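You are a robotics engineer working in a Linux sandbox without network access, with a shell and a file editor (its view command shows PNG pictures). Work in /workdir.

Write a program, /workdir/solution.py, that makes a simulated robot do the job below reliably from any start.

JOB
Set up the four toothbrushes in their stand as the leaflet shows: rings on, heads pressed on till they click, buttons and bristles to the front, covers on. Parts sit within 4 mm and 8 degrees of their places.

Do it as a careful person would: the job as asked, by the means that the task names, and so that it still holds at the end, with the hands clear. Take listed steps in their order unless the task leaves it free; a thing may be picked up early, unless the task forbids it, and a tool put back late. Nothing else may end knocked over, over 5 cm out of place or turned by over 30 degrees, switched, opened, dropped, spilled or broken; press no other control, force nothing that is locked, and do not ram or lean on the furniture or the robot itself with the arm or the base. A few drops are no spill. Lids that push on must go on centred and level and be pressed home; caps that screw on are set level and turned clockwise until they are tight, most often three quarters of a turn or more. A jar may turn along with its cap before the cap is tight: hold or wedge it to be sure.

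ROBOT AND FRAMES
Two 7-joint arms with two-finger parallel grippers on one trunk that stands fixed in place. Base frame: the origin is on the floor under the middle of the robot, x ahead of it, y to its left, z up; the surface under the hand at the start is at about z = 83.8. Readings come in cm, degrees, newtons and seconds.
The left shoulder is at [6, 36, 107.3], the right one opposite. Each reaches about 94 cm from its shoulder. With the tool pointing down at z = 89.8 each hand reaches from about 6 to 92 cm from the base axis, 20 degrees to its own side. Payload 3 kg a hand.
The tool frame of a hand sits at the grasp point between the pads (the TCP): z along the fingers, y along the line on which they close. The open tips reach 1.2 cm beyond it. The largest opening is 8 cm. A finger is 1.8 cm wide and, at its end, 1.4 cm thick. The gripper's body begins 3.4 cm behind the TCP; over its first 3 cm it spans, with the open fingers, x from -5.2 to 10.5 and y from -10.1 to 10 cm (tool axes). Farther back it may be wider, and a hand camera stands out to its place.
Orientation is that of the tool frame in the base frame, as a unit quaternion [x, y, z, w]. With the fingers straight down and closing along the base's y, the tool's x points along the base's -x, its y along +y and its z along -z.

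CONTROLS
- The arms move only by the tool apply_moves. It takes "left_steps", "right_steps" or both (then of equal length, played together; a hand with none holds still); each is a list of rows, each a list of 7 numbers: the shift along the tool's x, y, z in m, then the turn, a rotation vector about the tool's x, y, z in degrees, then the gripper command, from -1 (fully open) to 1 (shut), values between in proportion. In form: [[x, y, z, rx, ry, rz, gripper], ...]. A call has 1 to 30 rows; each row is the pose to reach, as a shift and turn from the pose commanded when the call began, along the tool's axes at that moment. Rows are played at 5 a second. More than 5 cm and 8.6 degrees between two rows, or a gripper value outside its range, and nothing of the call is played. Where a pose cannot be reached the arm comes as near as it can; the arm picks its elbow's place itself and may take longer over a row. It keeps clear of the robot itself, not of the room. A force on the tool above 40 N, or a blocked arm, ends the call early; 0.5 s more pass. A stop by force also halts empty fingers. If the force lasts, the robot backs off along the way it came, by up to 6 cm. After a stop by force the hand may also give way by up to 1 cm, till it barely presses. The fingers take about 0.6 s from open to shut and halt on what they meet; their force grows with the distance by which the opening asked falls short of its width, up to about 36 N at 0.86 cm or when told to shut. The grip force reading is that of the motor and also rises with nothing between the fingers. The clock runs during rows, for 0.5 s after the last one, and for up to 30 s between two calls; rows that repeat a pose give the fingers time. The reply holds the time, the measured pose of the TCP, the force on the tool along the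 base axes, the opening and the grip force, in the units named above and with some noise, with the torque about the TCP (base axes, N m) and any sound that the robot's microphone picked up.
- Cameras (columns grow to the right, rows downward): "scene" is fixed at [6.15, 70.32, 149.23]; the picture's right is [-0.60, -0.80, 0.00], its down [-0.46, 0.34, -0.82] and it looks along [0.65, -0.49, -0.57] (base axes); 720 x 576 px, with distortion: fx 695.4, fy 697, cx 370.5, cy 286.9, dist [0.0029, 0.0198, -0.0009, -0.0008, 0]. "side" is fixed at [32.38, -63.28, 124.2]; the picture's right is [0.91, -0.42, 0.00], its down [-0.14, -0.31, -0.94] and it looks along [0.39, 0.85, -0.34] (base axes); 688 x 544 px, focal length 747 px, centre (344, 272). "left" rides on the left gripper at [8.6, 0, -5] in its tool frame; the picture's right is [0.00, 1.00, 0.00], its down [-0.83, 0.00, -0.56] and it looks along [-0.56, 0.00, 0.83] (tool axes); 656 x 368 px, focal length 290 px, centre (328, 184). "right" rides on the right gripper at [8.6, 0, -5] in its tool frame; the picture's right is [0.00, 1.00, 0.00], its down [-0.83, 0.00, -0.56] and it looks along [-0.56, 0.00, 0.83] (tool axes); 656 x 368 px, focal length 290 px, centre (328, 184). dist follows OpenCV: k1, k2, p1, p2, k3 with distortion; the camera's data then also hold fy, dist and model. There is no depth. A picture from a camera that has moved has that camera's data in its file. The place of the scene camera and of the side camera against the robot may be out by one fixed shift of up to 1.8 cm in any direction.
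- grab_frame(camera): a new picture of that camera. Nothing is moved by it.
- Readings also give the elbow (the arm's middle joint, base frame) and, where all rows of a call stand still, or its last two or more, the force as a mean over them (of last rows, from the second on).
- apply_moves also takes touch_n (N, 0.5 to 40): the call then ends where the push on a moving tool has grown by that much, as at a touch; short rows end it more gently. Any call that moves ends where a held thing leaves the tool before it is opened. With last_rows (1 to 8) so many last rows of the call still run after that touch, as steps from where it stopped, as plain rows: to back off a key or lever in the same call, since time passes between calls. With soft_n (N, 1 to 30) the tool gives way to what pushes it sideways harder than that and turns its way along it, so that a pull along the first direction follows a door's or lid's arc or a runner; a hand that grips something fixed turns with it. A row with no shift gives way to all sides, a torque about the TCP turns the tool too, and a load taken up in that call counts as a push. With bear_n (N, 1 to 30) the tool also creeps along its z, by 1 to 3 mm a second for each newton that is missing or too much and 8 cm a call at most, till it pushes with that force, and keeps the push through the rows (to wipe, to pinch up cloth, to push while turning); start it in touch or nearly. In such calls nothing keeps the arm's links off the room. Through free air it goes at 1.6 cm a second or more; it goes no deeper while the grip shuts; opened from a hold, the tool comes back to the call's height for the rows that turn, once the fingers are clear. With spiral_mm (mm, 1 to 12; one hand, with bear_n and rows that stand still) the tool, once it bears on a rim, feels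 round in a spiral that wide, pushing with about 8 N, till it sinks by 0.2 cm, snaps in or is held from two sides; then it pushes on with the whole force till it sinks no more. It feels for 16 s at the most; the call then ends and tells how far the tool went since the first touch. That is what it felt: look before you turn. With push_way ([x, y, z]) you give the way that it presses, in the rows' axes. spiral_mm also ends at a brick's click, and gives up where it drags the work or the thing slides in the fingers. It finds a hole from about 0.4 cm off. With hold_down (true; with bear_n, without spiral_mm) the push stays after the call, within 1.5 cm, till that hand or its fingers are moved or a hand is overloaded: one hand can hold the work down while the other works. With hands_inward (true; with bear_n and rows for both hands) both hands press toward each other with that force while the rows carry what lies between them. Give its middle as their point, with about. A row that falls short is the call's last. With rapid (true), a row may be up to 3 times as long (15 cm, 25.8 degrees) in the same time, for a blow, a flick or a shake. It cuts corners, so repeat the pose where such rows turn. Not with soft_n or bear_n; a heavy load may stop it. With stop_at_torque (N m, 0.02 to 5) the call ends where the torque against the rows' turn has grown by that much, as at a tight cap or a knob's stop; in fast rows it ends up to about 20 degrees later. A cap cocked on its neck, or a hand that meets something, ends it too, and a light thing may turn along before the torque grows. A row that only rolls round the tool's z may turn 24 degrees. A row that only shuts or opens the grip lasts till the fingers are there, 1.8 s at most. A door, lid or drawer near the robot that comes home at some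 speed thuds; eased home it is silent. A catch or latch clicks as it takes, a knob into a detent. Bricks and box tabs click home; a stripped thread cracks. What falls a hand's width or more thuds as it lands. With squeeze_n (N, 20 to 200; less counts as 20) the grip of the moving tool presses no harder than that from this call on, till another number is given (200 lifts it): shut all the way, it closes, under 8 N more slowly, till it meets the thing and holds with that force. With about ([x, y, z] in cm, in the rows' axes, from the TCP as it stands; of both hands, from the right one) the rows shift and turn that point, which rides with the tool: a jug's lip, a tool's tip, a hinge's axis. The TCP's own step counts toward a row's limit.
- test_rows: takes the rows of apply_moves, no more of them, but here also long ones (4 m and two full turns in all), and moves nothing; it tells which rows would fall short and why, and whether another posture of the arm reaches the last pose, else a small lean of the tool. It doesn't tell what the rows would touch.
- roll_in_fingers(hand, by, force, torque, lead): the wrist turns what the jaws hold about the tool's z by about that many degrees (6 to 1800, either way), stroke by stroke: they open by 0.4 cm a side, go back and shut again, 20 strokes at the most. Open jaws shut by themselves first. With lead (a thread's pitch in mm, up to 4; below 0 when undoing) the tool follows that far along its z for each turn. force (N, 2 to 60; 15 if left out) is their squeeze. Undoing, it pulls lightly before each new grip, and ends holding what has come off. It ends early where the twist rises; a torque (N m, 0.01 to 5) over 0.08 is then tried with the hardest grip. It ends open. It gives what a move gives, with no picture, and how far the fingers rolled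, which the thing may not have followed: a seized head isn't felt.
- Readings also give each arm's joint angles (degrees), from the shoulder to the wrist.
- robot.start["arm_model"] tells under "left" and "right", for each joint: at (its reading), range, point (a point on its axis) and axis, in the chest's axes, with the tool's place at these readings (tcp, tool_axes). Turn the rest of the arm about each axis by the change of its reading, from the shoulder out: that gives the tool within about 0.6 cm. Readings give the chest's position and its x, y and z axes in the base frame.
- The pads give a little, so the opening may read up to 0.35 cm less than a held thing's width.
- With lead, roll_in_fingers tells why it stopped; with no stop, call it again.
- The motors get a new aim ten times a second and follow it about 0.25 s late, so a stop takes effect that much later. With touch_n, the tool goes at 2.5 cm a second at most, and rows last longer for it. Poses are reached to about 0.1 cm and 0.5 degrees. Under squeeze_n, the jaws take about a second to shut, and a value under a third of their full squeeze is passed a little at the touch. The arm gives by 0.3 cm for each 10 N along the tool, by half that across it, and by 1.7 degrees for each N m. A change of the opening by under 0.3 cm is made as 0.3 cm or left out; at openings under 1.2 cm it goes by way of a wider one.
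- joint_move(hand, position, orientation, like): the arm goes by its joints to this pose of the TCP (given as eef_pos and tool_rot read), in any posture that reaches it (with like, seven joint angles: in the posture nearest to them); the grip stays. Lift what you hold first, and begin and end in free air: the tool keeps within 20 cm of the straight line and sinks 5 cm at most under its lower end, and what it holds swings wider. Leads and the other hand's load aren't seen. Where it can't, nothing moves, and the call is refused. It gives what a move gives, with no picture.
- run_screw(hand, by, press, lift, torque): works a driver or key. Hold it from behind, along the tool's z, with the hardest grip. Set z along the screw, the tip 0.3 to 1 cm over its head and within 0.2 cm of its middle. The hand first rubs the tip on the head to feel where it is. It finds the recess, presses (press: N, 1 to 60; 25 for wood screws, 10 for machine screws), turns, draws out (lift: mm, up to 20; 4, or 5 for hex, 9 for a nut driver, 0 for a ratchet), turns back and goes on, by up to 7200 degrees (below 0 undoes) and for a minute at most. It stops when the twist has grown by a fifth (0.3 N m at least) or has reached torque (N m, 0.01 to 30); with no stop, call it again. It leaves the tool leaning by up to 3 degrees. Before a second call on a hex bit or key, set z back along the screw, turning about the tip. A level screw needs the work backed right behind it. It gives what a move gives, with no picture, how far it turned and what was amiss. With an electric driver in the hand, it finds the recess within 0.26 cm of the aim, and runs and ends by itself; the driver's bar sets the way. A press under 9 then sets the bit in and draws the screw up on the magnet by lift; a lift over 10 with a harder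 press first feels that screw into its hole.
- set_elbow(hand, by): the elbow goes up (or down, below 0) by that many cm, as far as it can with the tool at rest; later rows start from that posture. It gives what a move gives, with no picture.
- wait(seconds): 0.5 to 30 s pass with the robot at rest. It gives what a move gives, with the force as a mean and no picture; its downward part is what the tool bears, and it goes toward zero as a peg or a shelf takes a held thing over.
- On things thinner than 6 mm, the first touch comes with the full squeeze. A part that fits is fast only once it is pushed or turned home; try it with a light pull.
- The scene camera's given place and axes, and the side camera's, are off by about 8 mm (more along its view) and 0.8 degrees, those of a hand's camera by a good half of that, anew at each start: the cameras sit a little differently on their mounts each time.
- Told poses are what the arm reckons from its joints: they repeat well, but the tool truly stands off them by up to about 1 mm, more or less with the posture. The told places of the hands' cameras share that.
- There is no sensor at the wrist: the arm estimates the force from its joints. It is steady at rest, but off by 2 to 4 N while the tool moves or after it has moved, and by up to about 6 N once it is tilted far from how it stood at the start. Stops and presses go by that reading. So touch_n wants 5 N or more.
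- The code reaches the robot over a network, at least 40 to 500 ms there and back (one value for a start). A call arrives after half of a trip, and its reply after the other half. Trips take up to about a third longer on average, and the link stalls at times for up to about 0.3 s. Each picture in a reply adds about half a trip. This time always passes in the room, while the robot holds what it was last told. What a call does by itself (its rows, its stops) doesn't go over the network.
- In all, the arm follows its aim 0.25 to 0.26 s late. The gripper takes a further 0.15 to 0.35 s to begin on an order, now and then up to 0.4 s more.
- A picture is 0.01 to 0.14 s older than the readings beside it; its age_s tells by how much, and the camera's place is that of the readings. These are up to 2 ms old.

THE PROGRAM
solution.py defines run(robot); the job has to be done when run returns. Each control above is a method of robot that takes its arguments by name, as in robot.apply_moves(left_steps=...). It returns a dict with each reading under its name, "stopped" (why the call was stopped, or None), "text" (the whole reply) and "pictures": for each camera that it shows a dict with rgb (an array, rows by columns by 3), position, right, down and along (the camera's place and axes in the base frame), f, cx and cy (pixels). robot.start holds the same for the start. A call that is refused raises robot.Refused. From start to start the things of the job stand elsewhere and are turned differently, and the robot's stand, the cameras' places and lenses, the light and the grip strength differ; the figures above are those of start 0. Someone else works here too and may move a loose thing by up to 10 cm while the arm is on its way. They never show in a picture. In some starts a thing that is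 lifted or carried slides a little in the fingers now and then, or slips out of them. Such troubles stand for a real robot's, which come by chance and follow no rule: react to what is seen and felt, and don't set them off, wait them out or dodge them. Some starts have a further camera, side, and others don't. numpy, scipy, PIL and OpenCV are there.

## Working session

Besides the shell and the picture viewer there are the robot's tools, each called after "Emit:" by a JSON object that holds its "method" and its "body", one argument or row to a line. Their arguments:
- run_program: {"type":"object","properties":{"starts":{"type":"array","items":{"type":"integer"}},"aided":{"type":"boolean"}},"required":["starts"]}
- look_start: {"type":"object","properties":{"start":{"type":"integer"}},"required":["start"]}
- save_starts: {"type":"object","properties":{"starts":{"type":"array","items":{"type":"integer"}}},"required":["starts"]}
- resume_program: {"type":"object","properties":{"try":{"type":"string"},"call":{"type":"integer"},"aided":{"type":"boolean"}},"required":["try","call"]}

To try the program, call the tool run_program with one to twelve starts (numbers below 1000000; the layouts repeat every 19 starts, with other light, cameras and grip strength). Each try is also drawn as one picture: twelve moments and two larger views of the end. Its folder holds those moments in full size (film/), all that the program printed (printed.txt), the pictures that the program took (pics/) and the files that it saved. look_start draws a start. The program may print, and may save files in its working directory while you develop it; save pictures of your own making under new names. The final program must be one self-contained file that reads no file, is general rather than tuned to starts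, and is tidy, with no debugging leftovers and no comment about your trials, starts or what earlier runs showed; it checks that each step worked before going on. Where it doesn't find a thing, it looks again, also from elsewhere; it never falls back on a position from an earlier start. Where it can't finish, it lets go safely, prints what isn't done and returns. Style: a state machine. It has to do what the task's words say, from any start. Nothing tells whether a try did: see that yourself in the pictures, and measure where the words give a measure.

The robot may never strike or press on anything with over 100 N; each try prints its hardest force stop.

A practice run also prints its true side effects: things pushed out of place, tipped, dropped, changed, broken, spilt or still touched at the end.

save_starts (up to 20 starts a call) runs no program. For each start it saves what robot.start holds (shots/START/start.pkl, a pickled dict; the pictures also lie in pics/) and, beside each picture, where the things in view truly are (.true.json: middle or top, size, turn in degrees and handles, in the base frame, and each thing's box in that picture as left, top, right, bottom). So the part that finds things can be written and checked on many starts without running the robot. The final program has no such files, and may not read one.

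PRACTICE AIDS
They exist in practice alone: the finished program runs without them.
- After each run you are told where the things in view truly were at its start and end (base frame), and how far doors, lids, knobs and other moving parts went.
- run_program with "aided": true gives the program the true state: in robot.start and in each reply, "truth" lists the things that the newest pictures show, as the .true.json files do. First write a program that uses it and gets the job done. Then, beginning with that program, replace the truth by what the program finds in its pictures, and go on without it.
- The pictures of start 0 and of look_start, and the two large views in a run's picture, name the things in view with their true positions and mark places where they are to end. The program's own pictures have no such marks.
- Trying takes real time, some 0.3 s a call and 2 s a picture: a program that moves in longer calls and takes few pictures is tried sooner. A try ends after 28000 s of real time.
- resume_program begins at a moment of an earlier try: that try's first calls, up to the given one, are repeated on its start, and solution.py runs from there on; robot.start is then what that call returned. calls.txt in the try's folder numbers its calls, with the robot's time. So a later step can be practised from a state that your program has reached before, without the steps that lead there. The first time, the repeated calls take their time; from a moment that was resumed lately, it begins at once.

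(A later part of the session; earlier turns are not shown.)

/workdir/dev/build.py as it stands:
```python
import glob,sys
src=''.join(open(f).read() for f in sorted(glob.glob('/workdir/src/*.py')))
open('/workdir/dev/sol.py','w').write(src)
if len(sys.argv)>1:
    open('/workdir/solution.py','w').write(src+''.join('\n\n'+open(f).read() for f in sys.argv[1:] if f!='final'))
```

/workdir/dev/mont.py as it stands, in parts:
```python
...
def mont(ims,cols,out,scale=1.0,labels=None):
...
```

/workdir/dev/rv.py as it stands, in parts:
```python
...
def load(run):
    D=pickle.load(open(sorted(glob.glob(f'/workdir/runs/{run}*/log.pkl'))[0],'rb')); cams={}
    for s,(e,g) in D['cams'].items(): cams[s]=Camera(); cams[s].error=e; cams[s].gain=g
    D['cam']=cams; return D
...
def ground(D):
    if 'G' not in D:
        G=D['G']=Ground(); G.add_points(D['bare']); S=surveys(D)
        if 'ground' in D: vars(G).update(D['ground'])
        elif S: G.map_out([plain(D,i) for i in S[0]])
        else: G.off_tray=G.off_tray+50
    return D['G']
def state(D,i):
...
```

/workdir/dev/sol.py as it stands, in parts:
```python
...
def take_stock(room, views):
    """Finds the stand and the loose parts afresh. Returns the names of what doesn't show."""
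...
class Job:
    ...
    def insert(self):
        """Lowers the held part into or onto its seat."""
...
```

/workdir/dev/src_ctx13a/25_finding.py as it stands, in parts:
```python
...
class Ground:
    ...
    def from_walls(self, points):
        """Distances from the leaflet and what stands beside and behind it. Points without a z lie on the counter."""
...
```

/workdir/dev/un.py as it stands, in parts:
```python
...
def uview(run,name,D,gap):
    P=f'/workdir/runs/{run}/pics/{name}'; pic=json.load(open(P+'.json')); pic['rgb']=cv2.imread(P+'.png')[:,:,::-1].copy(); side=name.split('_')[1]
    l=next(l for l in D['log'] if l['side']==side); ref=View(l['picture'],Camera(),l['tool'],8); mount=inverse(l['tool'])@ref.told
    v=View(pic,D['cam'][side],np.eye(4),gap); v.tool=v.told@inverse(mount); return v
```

Emit:
{"method": "run_program", "body": {
  "starts": [125],
  "aided": true
}}

```text
start 125: the program ran to its end; ended at 743 s after 288 calls; force stops 0; side effects: none; picture: runs/049_start125/film.png
truly, at the start (base frame, cm): toothbrush stand middle [73.8, 26.5, 85.6], turned -98.0 degrees; teal toothbrush handle middle [79.7, 49.8, 92.0], turned -93.0 degrees; yellow marker ring middle [71.1, 56.9, 85.0], turned -93.0 degrees; blue brush cover middle [69.4, 7.7, 85.8], turned -94.0 degrees; black toothbrush handle middle [80.4, 63.0, 92.0], turned -93.0 degrees; red marker ring middle [68.8, 42.1, 85.0], turned -107.0 degrees; blue brush cover middle [68.9, 1.1, 85.8], turned -94.0 degrees; pink toothbrush handle middle [79.3, 43.2, 92.0], turned -93.0 degrees; green marker ring middle [71.4, 63.5, 85.0], turned -93.0 degrees; blue brush cover middle [68.4, -5.5, 85.8], turned -94.0 degrees; purple toothbrush handle middle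 [80.1, 56.4, 92.0], turned -93.0 degrees; orange marker ring middle [70.7, 50.3, 85.0], turned -93.0 degrees; blue brush cover middle [68.0, -12.1, 85.8], turned -94.0 degrees; white brush head middle [78.3, 7.0, 88.2], turned -94.0 degrees; white brush head middle [77.8, 0.4, 88.2], turned -54.0 degrees; white brush head middle [77.4, -6.1, 88.2], turned -124.0 degrees
truly, at the end (base frame, cm): toothbrush stand middle [73.8, 26.5, 85.6], turned -98.0 degrees; teal toothbrush handle middle [74.8, 33.9, 92.1], turned -97.0 degrees; yellow marker ring middle [74.7, 33.9, 97.1], turned -120.0 degrees; blue brush cover middle [73.9, 29.0, 103.8], turned -98.0 degrees; black toothbrush handle middle [74.2, 29.0, 92.1], turned -98.0 degrees; red marker ring middle [74.2, 29.0, 97.1], turned -174.0 degrees; blue brush cover middle [73.3, 24.1, 103.8], turned -97.0 degrees; pink toothbrush handle middle [73.6, 24.1, 92.1], turned -97.0 degrees; green marker ring middle [73.6, 24.1, 97.1], turned -127.0 degrees; blue brush cover middle [74.5, 33.9, 103.8], turned -98.0 degrees; purple toothbrush handle middle [72.9, 19.1, 92.1], turned -97.0 degrees; orange marker ring middle [72.9, 19.1, 97.1], turned -115.0 degrees; blue brush cover middle [72.6, 19.1, 103.8], turned -98.0 degrees; white brush head middle [72.8, 19.1, 101.1], turned -97.0 degrees; white brush head middle [73.5, 24.1, 101.1], turned -97.0 degrees; white brush head middle [74.1, 29.0, 101.1], turned -98.0 degrees
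All four brushes are set up.
```

```bash
cd /workdir && python3 dev/build.py final && cmp solution.py dev/fallback_048.py && echo same; sed -n 296,400p runs/048_start125/calls.txt | cut -c1-110; ls runs/048_start125/pics | grep png | tail -45 | tr '\n' ' '
```

```text
same
296 804.1 s apply_moves
297 810.9 s apply_moves
298 812.7 s apply_moves
299 813.0 s grab_frame
300 821.1 s apply_moves
301 827.9 s apply_moves
302 829.3 s apply_moves
303 829.6 s grab_frame
304 831.0 s apply_moves
305 834.4 s apply_moves
306 836.7 s apply_moves
307 837.9 s apply_moves
308 839.2 s apply_moves
309 851.0 s apply_moves
310 857.0 s apply_moves
311 857.3 s grab_frame
312 858.7 s apply_moves
313 861.4 s apply_moves
314 863.2 s apply_moves
315 864.6 s apply_moves
316 864.9 s grab_frame
317 872.1 s apply_moves
318 873.2 s apply_moves
319 873.5 s grab_frame
320 874.9 s apply_moves
321 878.3 s apply_moves
322 880.8 s apply_moves
323 882.0 s apply_moves
324 883.4 s apply_moves
325 894.0 s apply_moves
326 897.4 s apply_moves
327 897.7 s grab_frame
328 899.1 s apply_moves
329 901.7 s apply_moves
330 903.5 s apply_moves
331 904.9 s apply_moves
332 905.1 s grab_frame
333 911.0 s apply_moves
334 911.2 s grab_frame
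335 914.0 s apply_moves
336 914.3 s grab_frame
337 918.1 s apply_moves
338 918.4 s grab_frame
339 922.2 s apply_moves
340 922.5 s grab_frame
341 926.4 s apply_moves
342 926.6 s grab_frame
343 930.2 s apply_moves
344 930.5 s grab_frame
345 936.1 s apply_moves
346 937.2 s apply_moves
347 940.0 s apply_moves
348 940.2 s grab_frame
349 943.0 s apply_moves
350 943.3 s grab_frame
351 947.1 s apply_moves
352 947.4 s grab_frame
353 951.0 s apply_moves
354 951.3 s grab_frame
355 954.9 s apply_moves
356 955.2 s grab_frame
357 958.7 s apply_moves
358 959.0 s grab_frame
359 990.8 s apply_moves
360 995.3 s apply_moves
361 995.6 s grab_frame
362 1002.0 s apply_moves
363 1002.2 s grab_frame
364 1005.0 s apply_moves
365 1005.3 s grab_frame
366 1009.1 s apply_moves
367 1009.4 s grab_frame
368 1013.2 s apply_moves
369 1013.5 s grab_frame
370 1017.3 s apply_moves
371 1017.6 s grab_frame
372 1021.2 s apply_moves
373 1021.5 s grab_frame
374 1027.0 s apply_moves
375 1028.2 s apply_moves
376 1030.9 s apply_moves
377 1031.1 s grab_frame
378 1033.9 s apply_moves
379 1034.2 s grab_frame
380 1038.0 s apply_moves
381 1038.3 s grab_frame
382 1041.9 s apply_moves
383 1042.2 s grab_frame
384 1046.0 s apply_moves
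385 1046.2 s grab_frame
386 1049.8 s apply_moves
387 1050.1 s grab_frame
388 1081.1 s apply_moves
389 1082.3 s apply_moves
390 1086.8 s apply_moves
391 1087.0 s grab_frame
392 1092.1 s apply_moves
393 1093.3 s apply_moves
310_left.png 312_left.png 314_left.png 316_left.png 318_left.png 322_right.png 324_right.png 326_right.png 329_right.png 331_right.png 333_right.png 338_left.png 342_left.png 346_left.png 355_left.png 360_left.png 363_left.png 372_left.png 377_left.png 379_left.png 381_left.png 383_left.png 385_left.png 387_left.png 390_left.png 394_right.png 396_right.png 398_right.png 400_right.png 402_right.png 404_right.png 408_left.png 410_left.png 412_left.png 414_left.png 416_left.png 418_left.png 420_left.png 424_right.png 426_right.png 428_right.png 430_right.png 433_right.png 435_right.png 439_left.png 
```

Emit:
{"method": "run_program", "body": {
  "starts": [132,133],
  "aided": false
}}

```text
start 132: the program ran to its end; ended at 1270 s after 441 calls; force stops 0; side effects: tb head on the floor; picture: runs/050_start132/film.png
truly, at the start (base frame, cm): toothbrush stand middle [83.3, 6.0, 85.6], turned -82.0 degrees; teal toothbrush handle middle [82.2, 30.9, 92.0], turned -93.0 degrees; yellow marker ring middle [73.6, 37.9, 85.0], turned -93.0 degrees; blue brush cover middle [75.5, -10.8, 85.8], turned -89.0 degrees; black toothbrush handle middle [82.9, 44.0, 92.0], turned -93.0 degrees; red marker ring middle [72.8, 24.8, 85.0], turned -93.0 degrees; blue brush cover middle [75.6, -17.4, 85.8], turned -89.0 degrees; pink toothbrush handle middle [81.8, 24.3, 92.0], turned -93.0 degrees; green marker ring middle [73.9, 44.5, 85.0], turned -93.0 degrees; blue brush cover middle [75.7, -24.0, 85.8], turned -89.0 degrees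; purple toothbrush handle middle [82.6, 37.4, 92.0], turned -93.0 degrees; orange marker ring middle [73.2, 31.4, 85.0], turned -93.0 degrees; blue brush cover middle [74.0, -29.0, 85.8], turned -6.0 degrees; white brush head middle [84.4, -10.7, 88.2], turned -89.0 degrees; white brush head middle [84.5, -17.4, 88.2], turned -49.0 degrees; white brush head middle [84.6, -23.9, 88.2], turned -119.0 degrees
truly, at the end (base frame, cm): toothbrush stand middle [83.3, 6.0, 85.6], turned -82.0 degrees; teal toothbrush handle middle [82.2, 13.4, 92.1], turned -82.0 degrees; yellow marker ring middle [82.1, 13.4, 97.1], turned -105.0 degrees; blue brush cover middle [82.5, 8.4, 103.8], turned -82.0 degrees; black toothbrush handle middle [82.9, 8.5, 92.1], turned -83.0 degrees; red marker ring middle [82.9, 8.5, 97.1], turned -103.0 degrees; blue brush cover middle [83.9, -1.5, 103.8], turned -81.0 degrees; pink toothbrush handle middle [83.6, 3.4, 92.1], turned -82.0 degrees; green marker ring middle [83.5, 3.4, 97.1], turned -83.0 degrees; blue brush cover middle [83.3, 3.5, 103.8], turned -171.0 degrees; purple toothbrush handle middle [84.3, -1.5, 92.1], turned -81.0 degrees; orange marker ring middle [84.2, -1.6, 97.1], turned -142.0 degrees; blue brush cover middle [74.0, -29.0, 85.8], turned -6.0 degrees; white brush head middle [82.8, 8.5, 101.1], turned -81.0 degrees; white brush head middle [8.4, -72.2, 0.7], turned 1.0 degrees; white brush head middle [84.2, -1.5, 101.1], turned -81.0 degrees
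Setback: the head is no longer where it was.
Setback: no head that is still needed was found within reach.
Not found so far: head
Setback: no head that is still needed was found within reach.
Not found so far: head
Not done: the head of brush 1 from the left isn't fitted.
Not done: the cover of brush 1 from the left isn't fitted.

start 133: the program ran to its end; ended at 2043 s after 833 calls; force stops 0; side effects: none; picture: runs/050_start133/film.png
truly, at the start (base frame, cm): toothbrush stand middle [68.2, 21.4, 85.6], turned -124.0 degrees; teal toothbrush handle middle [74.4, 46.4, 92.0], turned -89.0 degrees; yellow marker ring middle [65.3, 52.8, 85.0], turned -89.0 degrees; blue brush cover middle [66.3, 1.3, 85.8], turned -91.0 degrees; black toothbrush handle middle [74.1, 59.6, 92.0], turned -89.0 degrees; red marker ring middle [65.5, 39.6, 85.0], turned -89.0 degrees; blue brush cover middle [66.2, -5.3, 85.8], turned -91.0 degrees; pink toothbrush handle middle [74.5, 39.8, 92.0], turned -89.0 degrees; green marker ring middle [65.1, 59.4, 85.0], turned -89.0 degrees; blue brush cover middle [65.0, -13.8, 85.8], turned 74.0 degrees; purple toothbrush handle middle [74.2, 53.0, 92.0], turned -89.0 degrees; orange marker ring middle [65.4, 46.2, 85.0], turned -89.0 degrees; blue brush cover middle [66.1, -18.5, 85.8], turned -91.0 degrees; white brush head middle [75.2, 1.2, 88.2], turned -91.0 degrees; white brush head middle [75.2, -5.5, 88.2], turned -51.0 degrees; white brush head middle [75.1, -12.0, 88.2], turned -121.0 degrees
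truly, at the end (base frame, cm): 
Setback: the cover slipped out of the fingers.
Setback: the cover didn't go down to its seat.
Setback: the cover didn't go down to its seat.
Setback: the cover didn't go down to its seat.
Setback: the cover didn't go down to its seat.
Setback: the cover didn't go down to its seat.
Setback: the cover didn't go down to its seat.
Setback: the cover didn't go down to its seat.
Setback: the cover didn't go down to its seat.
Setback: the cover didn't go down to its seat.
Setback: the cover didn't go down to its seat.
Setback: the cover didn't go down to its seat.
Setback: the cover slid in the fingers.
Setback: the cover slipped out of the fingers.
Setback: the cover didn't go down to its seat.
Setback: the cover didn't go down to its seat.
Setback: the cover didn't go down to its seat.
Setback: the cover didn't go down to its seat.
Not done: the cover of brush 1 from the left isn't fitted.
Not done: the cover of brush 2 from the left isn't fitted.
Not done: the cover of brush 4 from the left isn't fitted.
```

```bash
cd /workdir && export OMP_NUM_THREADS=1 && cat > dev/a125.py <<'E'
from un import *
D=load('049_start125'); n=len(D['log'])
R,a,v=state(D,n-1)
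R.parts=[p for p in R.parts if not (p.kind=='cover' and p.slot==3)]
print('backdrop',R.ground.backdrop,'edge',R.ground.edge,'height',R.ground.height)
names=[f'{k}_left' for k in (377,379,381,383,385,387)]+[f'{k}_right' for k in (390,394,396,398,400,402,404) if k!=390]
V=[uview('048_start125',k,D,8) for k in names]
print(take_stock(R,V)); print([(str(p),p.frame[:3,3].round(1),p.in_doubt) for p in R.parts if p.slot is None])
P=np.array([84.5,1.0,84.9]); print('walls',R.ground.from_walls(P[None]))
pickle.dump([(p.kind,p.colour,p.frame,p.slot) for p in R.parts],open('/tmp/p125.pkl','wb'))
E
cd dev && timeout 200 python3 a125.py; sed -n '/^def find_standing/,/^def /p;/^class Ground/,/^def /p' ../src/25_finding.py ../src/20_vision.py ../src/10_shapes.py
```

```text
backdrop (array([-0.871,  0.015,  0.491]), np.float64(32.77169922401515)) edge 60.454281735603765 height 83.8
[]
[('cover', array([84.1,  1. , 83.8]), True)]
walls [0.924]
class Ground:
    """The counter: its height, the x of its front edge, the leaflet's plane, and maps of what lies on it."""

    def __init__(self):
        self.points = np.zeros((0, 3))
        self.height = STATED_COUNTER_HEIGHT
        self.edge = WORK_AREA[0][0]
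        self.backdrop = None
        self.off_tray = self.bare = np.zeros(level_grid(GRID_STEP).shape[:2])

    def add_points(self, points):
        self.points = np.vstack([self.points, points])
        self.height = float(np.median(self.points[:, 2]))
        self.edge = np.percentile(self.points[:, 0], 1.5) - 0.5

    def map_out(self, views):
        def shown(colour, z):
            share = blurred(level_mean(views, [view.colour_map(colour) for view in views], z), 0.4)
            return (share > 0.45) & (level_grid(GRID_STEP)[..., 0] > self.edge)

        trays, patches = np.zeros(self.bare.shape, np.uint8), shown("tray", self.height + TRAY_HEIGHT)
        patches = cv2.morphologyEx(patches.astype(np.uint8), cv2.MORPH_OPEN, round_kernel(1))
        patches = cv2.morphologyEx(patches, cv2.MORPH_CLOSE, round_kernel(6))  # over what lies across a tray
        for contour in cv2.findContours(patches, cv2.RETR_EXTERNAL, cv2.CHAIN_APPROX_SIMPLE)[0]:
            if cv2.contourArea(contour) * GRID_STEP ** 2 > 40:
                cv2.fillConvexPoly(trays, np.round(cv2.boxPoints(cv2.minAreaRect(contour))).astype(int), 1)
        self.off_tray = distances(trays == 0)
        self.bare = distances(shown("counter", self.height) & (trays == 0))

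    def level(self, points, margin=0.0):
        """The height of the ground at points; that of a tray if one lies within the margin."""
        return self.height + TRAY_HEIGHT * (self.off_tray[cell_of(points)] <= margin)

    def under(self, points, margin):
        """How far the ground lies under the lowest of the points."""
        return (points[:, 2] - self.level(points, margin)).min()

    def from_walls(self, points):
        """Distances from the leaflet and what stands beside and behind it. Points without a z lie on the counter."""
        if self.backdrop is None:
            return np.full(points.shape[:-1], np.inf)
        (normal, offset), heights = self.backdrop, points[..., 2] if points.shape[-1] == 3 else self.height
        heights = np.where(heights < self.height + 12, np.minimum(heights, self.height + 6), heights)
        return points[..., :2] @ normal[:2] + heights * normal[2] + offset


def read_labels(frame, views):
def find_standing(kind, colour, count, views, ground, others, stand=None):
    """Poses of up to `count` parts of one kind that stand upright. `stand` is the stand's pose."""
    shape, fits, (yaws, least) = shape_of(kind, colour), [], LOOKS[kind][2:]
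    for point in standing_places(kind, colour, count, views, ground, stand):
        guesses = turned_round(shape, pose(point - shape.core * [1, 1, 0]), yaws)
        fits.append(locate(shape, guesses, views, others, resting(shape, 0.4, 4 if kind == "head" else 15)))
        if len(distinct(fits, count, least + 0.12, shape, others)) == count:
            break
    return distinct(fits, count, least, shape, others)


def find_lying(kind, colour, count, views, ground, others):
```

View /workdir/runs/050_start132/film.png

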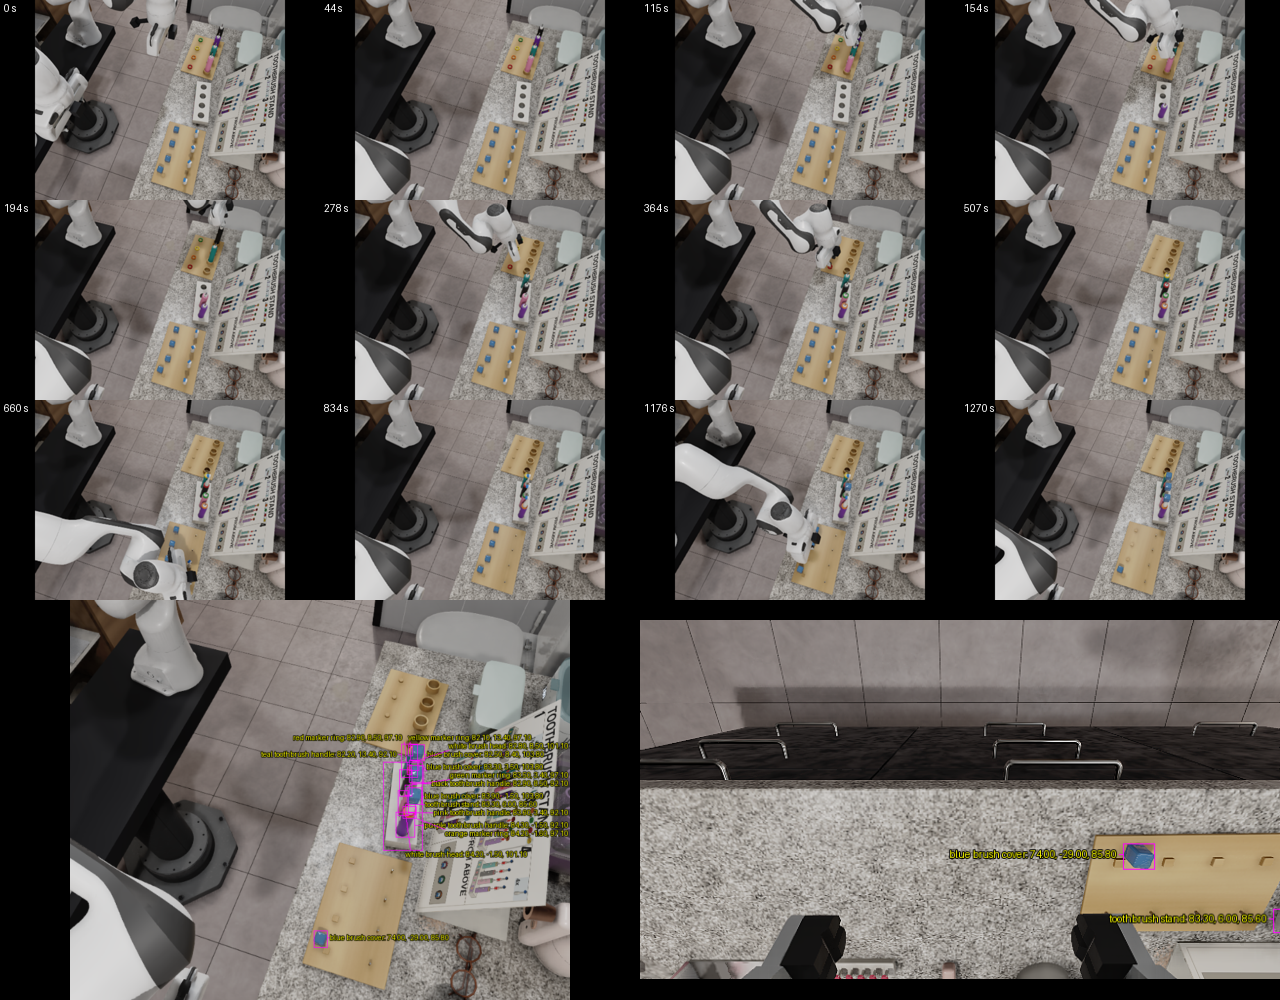

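View /workdir/runs/050_start133/film.png

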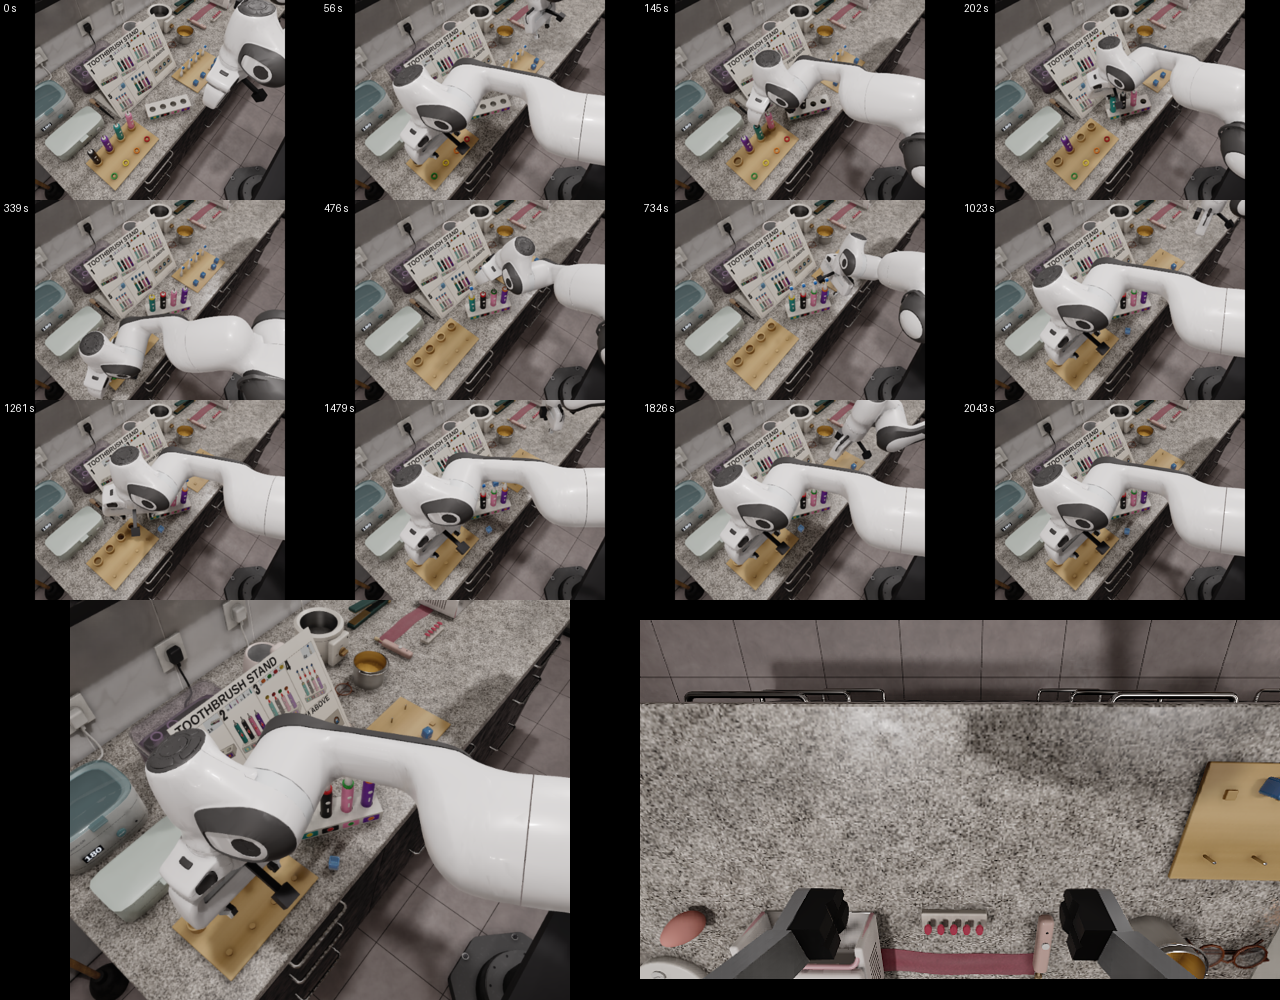

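```bash
cd /workdir
ls runs/050_start132/pics | grep png | tr '\n' ' ' | sed 's/.png//g;s/_left/l/g;s/_right/r/g'; echo; ls runs/050_start133/pics | grep png | tr '\n' ' ' | sed 's/.png//g;s/_left/l/g;s/_right/r/g'; cat dev/mont.py dev/build.py
```

```text
000l 000r 000_scene 000_side 004l 006l 009l 011l 014l 016l 020r 023r 025r 028r 030r 033r 040l 052l 058l 062l 072l 078l 082l 093l 100l 102l 111l 117l 120l 129l 134l 137l 147l 153l 156l 163l 169l 172l 181l 187l 191r 193r 202r 212l 218l 220l 222l 224l 227l 229l 233r 235r 237r 239r 241r 243r 246r 248r 256r 264r 267r 277r 284r 288r 296r 304r 307l 309l 311l 313l 315l 317l 321r 323r 326r 328r 330r 332r 337l 339l 341l 343l 345l 347l 351r 353r 355r 358r 360r 362r 364r 368l 371l 373l 375l 377l 379l 386r 388r 390r 393r 395r 397r 401l 404l 407l 409l 411l 413l 417r 419r 421r 424r 426r 428r 432r 435r 443r 448r 451r 461r 466r 470l 478l 484l 489r 
000l 000r 000_scene 000_side 004l 006l 009l 011l 014l 016l 021r 024r 026r 029r 031r 034r 041l 053l 059l 062l 072l 078l 080l 091l 096l 099l 109l 113l 118l 121l 130l 135l 139l 148l 155l 158l 168l 173l 176l 185l 190l 192l 201l 209l 211l 220l 227l 230l 238l 246l 249r 258r 265r 268r 281l 284l 286l 288l 290l 292l 295r 297r 300r 302r 304r 306r 310r 312r 317l 321l 324l 330r 338r 348r 351r 362r 366r 374l 377l 380l 383l 385l 387l 390r 392r 394r 396r 398r 400r 403r 405r 412r 422r 425r 436r 439r 449r 453r 462l 464l 466l 468l 470l 472l 475r 477r 479r 481r 483r 486r 488r 493l 502l 507l 509l 516l 526l 530l 541l 544l 554l 557l 563l 565l 569l 571l 573l 575l 578r 580r 582r 584r 586r 588r 592r 597l 604l 615l 618l 630l 633l 643l 646l 652l 654l 656l 658l 660l 662l 666r 668r 671r 673r 675r 677r 679r 684l 691l 701l 703l 705l 707l 709l 711l 715r 717r 720r 722r 724r 726r 734r 737r 739r 741r 745r 749l 757l 767l 771l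 778l 780l 782l 784l 786l 788l 792r 794r 796r 798r 800r 803r 806r 811l 818l 828l 831l 841l 845l 855l 859l 865l 867l 869l 871l 873l 875l 878r 880r 882r 884r 886r 888r 891r import cv2,numpy as np,pickle
def mont(ims,cols,out,scale=1.0,labels=None):
    ims=[cv2.resize(i,None,fx=scale,fy=scale,interpolation=cv2.INTER_CUBIC if scale>1 else cv2.INTER_AREA) for i in ims]
    h=max(i.shape[0] for i in ims); w=max(i.shape[1] for i in ims)
    o=np.zeros((h*((len(ims)+cols-1)//cols),w*cols,3),np.uint8)
    for k,i in enumerate(ims):
        i=i.copy()
        if i.ndim==2: i=cv2.cvtColor(i,cv2.COLOR_GRAY2RGB)
        cv2.putText(i,str(labels[k] if labels else k),(3,16),0,0.55,(255,0,0),2)
        o[k//cols*h:k//cols*h+i.shape[0],k%cols*w:k%cols*w+i.shape[1]]=i
    cv2.imwrite('/workdir/view/'+out,o[...,::-1])
import glob,sys
src=''.join(open(f).read() for f in sorted(glob.glob('/workdir/src/*.py')))
open('/workdir/dev/sol.py','w').write(src)
if len(sys.argv)>1:
    open('/workdir/solution.py','w').write(src+''.join('\n\n'+open(f).read() for f in sys.argv[1:] if f!='final'))
```

```bash
cd /workdir && cat > dev/pm.py <<'E'
"""pm.py run cols scale names.. -> view/m.png"""
import sys; sys.path.insert(0,'/workdir/dev')
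from mont import *
run,cols,sc=sys.argv[1],int(sys.argv[2]),float(sys.argv[3])
ims=[cv2.imread(f"/workdir/runs/{run}/pics/{n[:-1]}_{'left' if n[-1]=='l' else 'right'}.png")[...,::-1] for n in sys.argv[4:]]
mont(ims,cols,'m.png',sc,sys.argv[4:])
E
python3 dev/pm.py 050_start132 2 1 191r 193r 202r 212l 227l 229l; sed -n 160,195p runs/050_start132/calls.txt | tr '\n' ';'; python3 -c "
import json
for n in ('191_right','193_right','202_right','212_left'):
    j=json.load(open('runs/050_start132/pics/'+n+'.json')); print(n,{k:j[k] for k in j if k in ('position','along','time')})"
```

```text
160 446.5 s grab_frame;161 448.5 s apply_moves;162 448.9 s grab_frame;163 450.5 s apply_moves;164 454.7 s apply_moves;165 457.4 s apply_moves;166 458.8 s apply_moves;167 461.0 s apply_moves;168 469.0 s apply_moves;169 470.4 s apply_moves;170 470.8 s grab_frame;171 472.4 s apply_moves;172 474.0 s apply_moves;173 476.0 s apply_moves;174 477.7 s apply_moves;175 485.5 s apply_moves;176 487.8 s apply_moves;177 494.7 s apply_moves;178 496.5 s apply_moves;179 496.9 s grab_frame;180 498.8 s apply_moves;181 500.4 s apply_moves;182 507.2 s apply_moves;183 509.4 s apply_moves;184 509.8 s grab_frame;185 512.8 s apply_moves;186 513.2 s grab_frame;187 517.2 s apply_moves;188 517.7 s grab_frame;189 521.7 s apply_moves;190 522.1 s grab_frame;191 526.1 s apply_moves;192 527.5 s apply_moves;193 527.9 s grab_frame;194 531.7 s apply_moves;195 532.1 s grab_frame;191_right {'position': [76.24, -21.81, 98.32], 'along': [0.6073, 0.3397, -0.7182]}
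193_right {'position': [75.68, -20.34, 98.24], 'along': [0.6641, 0.2273, -0.7123]}
202_right {'position': [67.5, -1.65, 92.89], 'along': [0.5563, 0.4206, -0.7166]}
212_left {'position': [67.43, -1.81, 94.31], 'along': [0.7161, 0.546, -0.4348]}
```

View /workdir/view/m.png

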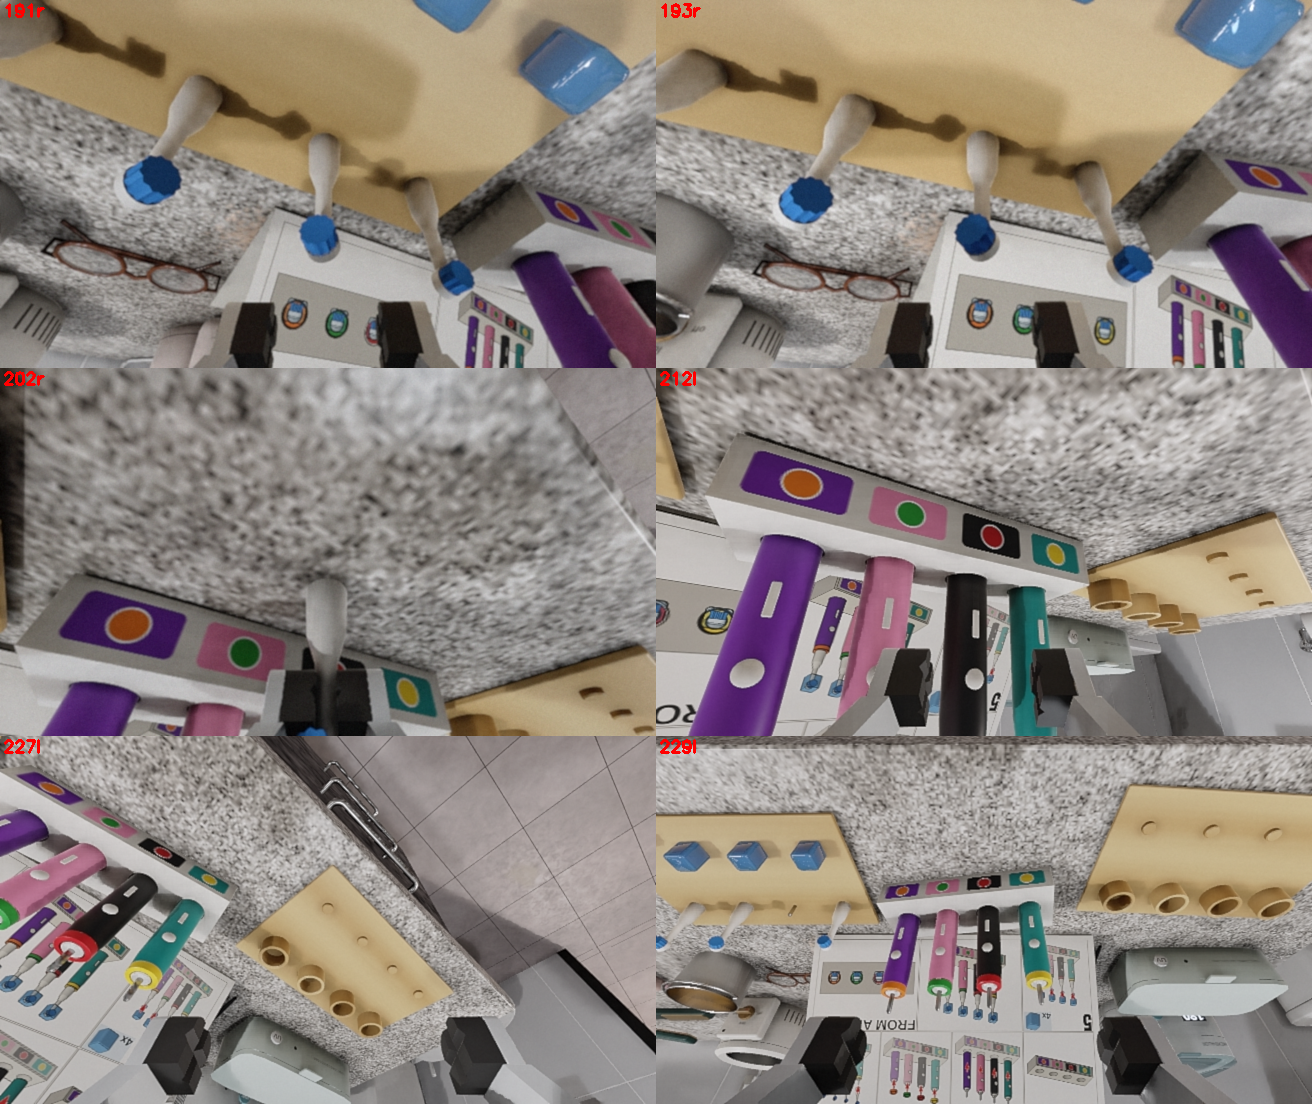

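```bash
cd /workdir && cat > dev/peek.py <<'E'
def run(robot):
    s = robot.start
    print({k: s[k] for k in s if k in ("time", "stopped", "heard", "right_eef_pos", "right_finger_gap", "right_ft_force", "left_eef_pos")})
    for wait in (0, 1, 3):
        if wait: print(robot.wait(seconds=wait).get("heard"))
        seen = {}
        for cam in ("scene", "right"):
            for t in robot.grab_frame(camera=cam)["truth"]:
                if "head" in t["name"]: seen[tuple(t["centre"])] = (t["tilt"], t["yaw"])
        print(wait, seen)
E
cp dev/peek.py solution.py
```

```text
(no output)
```

Emit:
{"method": "resume_program", "body": {
  "try": "050_start132",
  "call": 172,
  "aided": true
}}

```text
start 132: the program ran to its end; ended at 484 s after 8 calls; force stops 0; side effects: tb head is still touched; picture: runs/051_start132/film.png
truly, at the start (base frame, cm): toothbrush stand middle [83.3, 6.0, 85.6], turned -82.0 degrees; teal toothbrush handle middle [82.2, 30.9, 92.0], turned -93.0 degrees; yellow marker ring middle [73.6, 37.9, 85.0], turned -93.0 degrees; blue brush cover middle [75.5, -10.8, 85.8], turned -89.0 degrees; black toothbrush handle middle [82.9, 44.0, 92.0], turned -93.0 degrees; red marker ring middle [72.8, 24.8, 85.0], turned -93.0 degrees; blue brush cover middle [75.6, -17.4, 85.8], turned -89.0 degrees; pink toothbrush handle middle [81.8, 24.3, 92.0], turned -93.0 degrees; green marker ring middle [73.9, 44.5, 85.0], turned -93.0 degrees; blue brush cover middle [75.7, -24.0, 85.8], turned -89.0 degrees; purple toothbrush handle middle [82.6, 37.4, 92.0], turned -93.0 degrees; orange marker ring middle [73.2, 31.4, 85.0], turned -93.0 degrees; blue brush cover middle [74.0, -29.0, 85.8], turned -6.0 degrees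; white brush head middle [84.4, -10.7, 88.2], turned -89.0 degrees; white brush head middle [84.5, -17.4, 88.2], turned -49.0 degrees; white brush head middle [84.6, -23.9, 88.2], turned -119.0 degrees
truly, at the end (base frame, cm): toothbrush stand middle [83.3, 6.0, 85.6], turned -82.0 degrees; teal toothbrush handle middle [82.2, 13.4, 92.1], turned -82.0 degrees; yellow marker ring middle [82.1, 13.4, 97.1], turned -105.0 degrees; blue brush cover middle [75.5, -10.8, 85.8], turned -89.0 degrees; black toothbrush handle middle [82.9, 8.5, 92.1], turned -82.0 degrees; red marker ring middle [82.8, 8.5, 97.1], turned -102.0 degrees; blue brush cover middle [75.6, -17.4, 85.8], turned -89.0 degrees; pink toothbrush handle middle [83.6, 3.5, 92.1], turned -82.0 degrees; green marker ring middle [83.6, 3.4, 97.1], turned -82.0 degrees; blue brush cover middle [75.7, -24.0, 85.8], turned -89.0 degrees; purple toothbrush handle middle [84.3, -1.5, 92.1], turned -82.0 degrees; orange marker ring middle [84.2, -1.5, 97.1], turned -141.0 degrees; blue brush cover middle [74.0, -29.0, 85.8], turned -6.0 degrees; white brush head middle [84.4, -10.7, 88.2], turned -89.0 degrees; white brush head middle [75.0, 3.9, 87.4], turned -30.0 degrees; white brush head middle [84.6, -23.9, 88.2], turned -119.0 degrees
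{'stopped': "stopped in row 4 (right hand): the force on the tool changed by as much as was asked; the commanded pose now lies on the row's line, as far along as the tool got", 'time': 474.0, 'left_eef_pos': [61.0, 51.99, 110.77], 'right_eef_pos': [75.01, 3.93, 88.85], 'right_ft_force': [-0.6, -1.3, -1.1], 'right_finger_gap': 0.66}
0 {(84.4, -10.7, 88.2): (0, -89.0), (75.0, 3.9, 87.4): (4, -30.0), (84.6, -23.9, 88.2): (0, -119.0)}
None
1 {(84.4, -10.7, 88.2): (0, -89.0), (75.0, 3.9, 87.4): (4, -30.0), (84.6, -23.9, 88.2): (0, -119.0)}
None
3 {(84.4, -10.7, 88.2): (0, -89.0), (75.0, 3.9, 87.4): (4, -30.0), (84.6, -23.9, 88.2): (0, -119.0)}
```

Emit:
{"method": "resume_program", "body": {
  "try": "050_start132",
  "call": 174,
  "aided": true
}}

```text
start 132: the program ran to its end; ended at 488 s after 8 calls; force stops 0; side effects: tb head is still touched; picture: runs/052_start132/film.png
truly, at the start (base frame, cm): toothbrush stand middle [83.3, 6.0, 85.6], turned -82.0 degrees; teal toothbrush handle middle [82.2, 30.9, 92.0], turned -93.0 degrees; yellow marker ring middle [73.6, 37.9, 85.0], turned -93.0 degrees; blue brush cover middle [75.5, -10.8, 85.8], turned -89.0 degrees; black toothbrush handle middle [82.9, 44.0, 92.0], turned -93.0 degrees; red marker ring middle [72.8, 24.8, 85.0], turned -93.0 degrees; blue brush cover middle [75.6, -17.4, 85.8], turned -89.0 degrees; pink toothbrush handle middle [81.8, 24.3, 92.0], turned -93.0 degrees; green marker ring middle [73.9, 44.5, 85.0], turned -93.0 degrees; blue brush cover middle [75.7, -24.0, 85.8], turned -89.0 degrees; purple toothbrush handle middle [82.6, 37.4, 92.0], turned -93.0 degrees; orange marker ring middle [73.2, 31.4, 85.0], turned -93.0 degrees; blue brush cover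 middle [74.0, -29.0, 85.8], turned -6.0 degrees; white brush head middle [84.4, -10.7, 88.2], turned -89.0 degrees; white brush head middle [84.5, -17.4, 88.2], turned -49.0 degrees; white brush head middle [84.6, -23.9, 88.2], turned -119.0 degrees
truly, at the end (base frame, cm): toothbrush stand middle [83.3, 6.0, 85.6], turned -82.0 degrees; teal toothbrush handle middle [82.2, 13.4, 92.1], turned -82.0 degrees; yellow marker ring middle [82.1, 13.4, 97.1], turned -105.0 degrees; blue brush cover middle [75.5, -10.8, 85.8], turned -89.0 degrees; black toothbrush handle middle [82.9, 8.5, 92.1], turned -82.0 degrees; red marker ring middle [82.8, 8.5, 97.1], turned -102.0 degrees; blue brush cover middle [75.6, -17.4, 85.8], turned -89.0 degrees; pink toothbrush handle middle [83.6, 3.5, 92.1], turned -82.0 degrees; green marker ring middle [83.6, 3.4, 97.1], turned -82.0 degrees; blue brush cover middle [75.7, -24.0, 85.8], turned -89.0 degrees; purple toothbrush handle middle [84.3, -1.5, 92.1], turned -82.0 degrees; orange marker ring middle [84.2, -1.5, 97.1], turned -141.0 degrees; blue brush cover middle [74.0, -29.0, 85.8], turned -6.0 degrees; white brush head middle [84.4, -10.7, 88.2], turned -89.0 degrees; white brush head middle [75.9, 3.0, 92.6], turned -36.0 degrees; white brush head middle [84.6, -23.9, 88.2], turned -119.0 degrees
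{'stopped': None, 'time': 477.7, 'left_eef_pos': [60.99, 51.98, 110.77], 'right_eef_pos': [74.99, 3.93, 94.08], 'right_ft_force': [2.7, -0.6, -2.4], 'right_finger_gap': 2.96}
0 {(84.4, -10.7, 88.2): (0, -89.0), (75.9, 3.0, 92.6): (13, -36.0), (84.6, -23.9, 88.2): (0, -119.0)}
None
1 {(84.4, -10.7, 88.2): (0, -89.0), (75.9, 3.0, 92.6): (13, -36.0), (84.6, -23.9, 88.2): (0, -119.0)}
None
3 {(84.4, -10.7, 88.2): (0, -89.0), (75.9, 3.0, 92.6): (13, -36.0), (84.6, -23.9, 88.2): (0, -119.0)}
```

```bash
cd /workdir && python3 dev/build.py final
```

```text
(no output)
```

```bash
cd /workdir && cmp solution.py dev/fallback_048.py && echo "solution = final"
ls runs/051_start132/pics runs/052_start132/pics | tr '\n' ' '; python3 - <<'E'
import sys; sys.path.insert(0,'/workdir/dev')
from mont import *
import glob
a=sorted(glob.glob('/workdir/runs/051_start132/pics/*right.png'))[-1]; b=sorted(glob.glob('/workdir/runs/052_start132/pics/*right.png'))[-1]
c='/workdir/runs/050_start132/pics/202_right.png'
mont([cv2.imread(f)[128:,168:488,::-1] for f in (c,a,b)],3,'m.png',1.6,['202r','call172','call174'])
E
```

```text
solution = final
runs/051_start132/pics: 206_scene.json 206_scene.png 207_right.json 207_right.png 209_scene.json 209_scene.png 210_right.json 210_right.png 212_scene.json 212_scene.png 213_right.json 213_right.png  runs/052_start132/pics: 209_scene.json 209_scene.png 210_right.json 210_right.png 212_scene.json 212_scene.png 213_right.json 213_right.png 215_scene.json 215_scene.png 216_right.json 216_right.png 
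```

View /workdir/view/m.png

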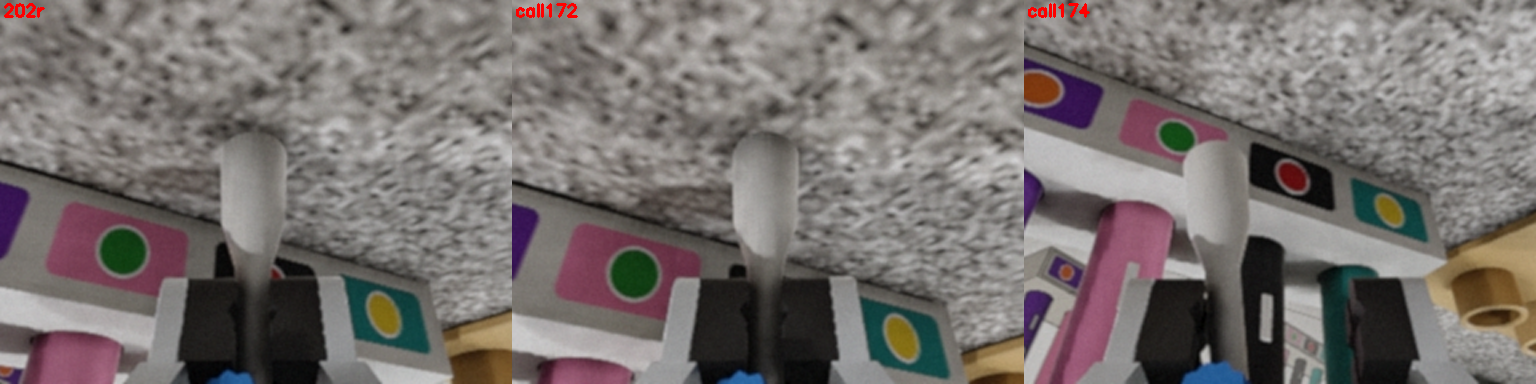

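```bash
cd /workdir
python3 dev/pm.py 050_start133 3 0.75 249r 258r 265r 268r 292l 310r 312r 317l 321l 324l 330r 338r 348r 351r 362r
```

```text
(no output)
```

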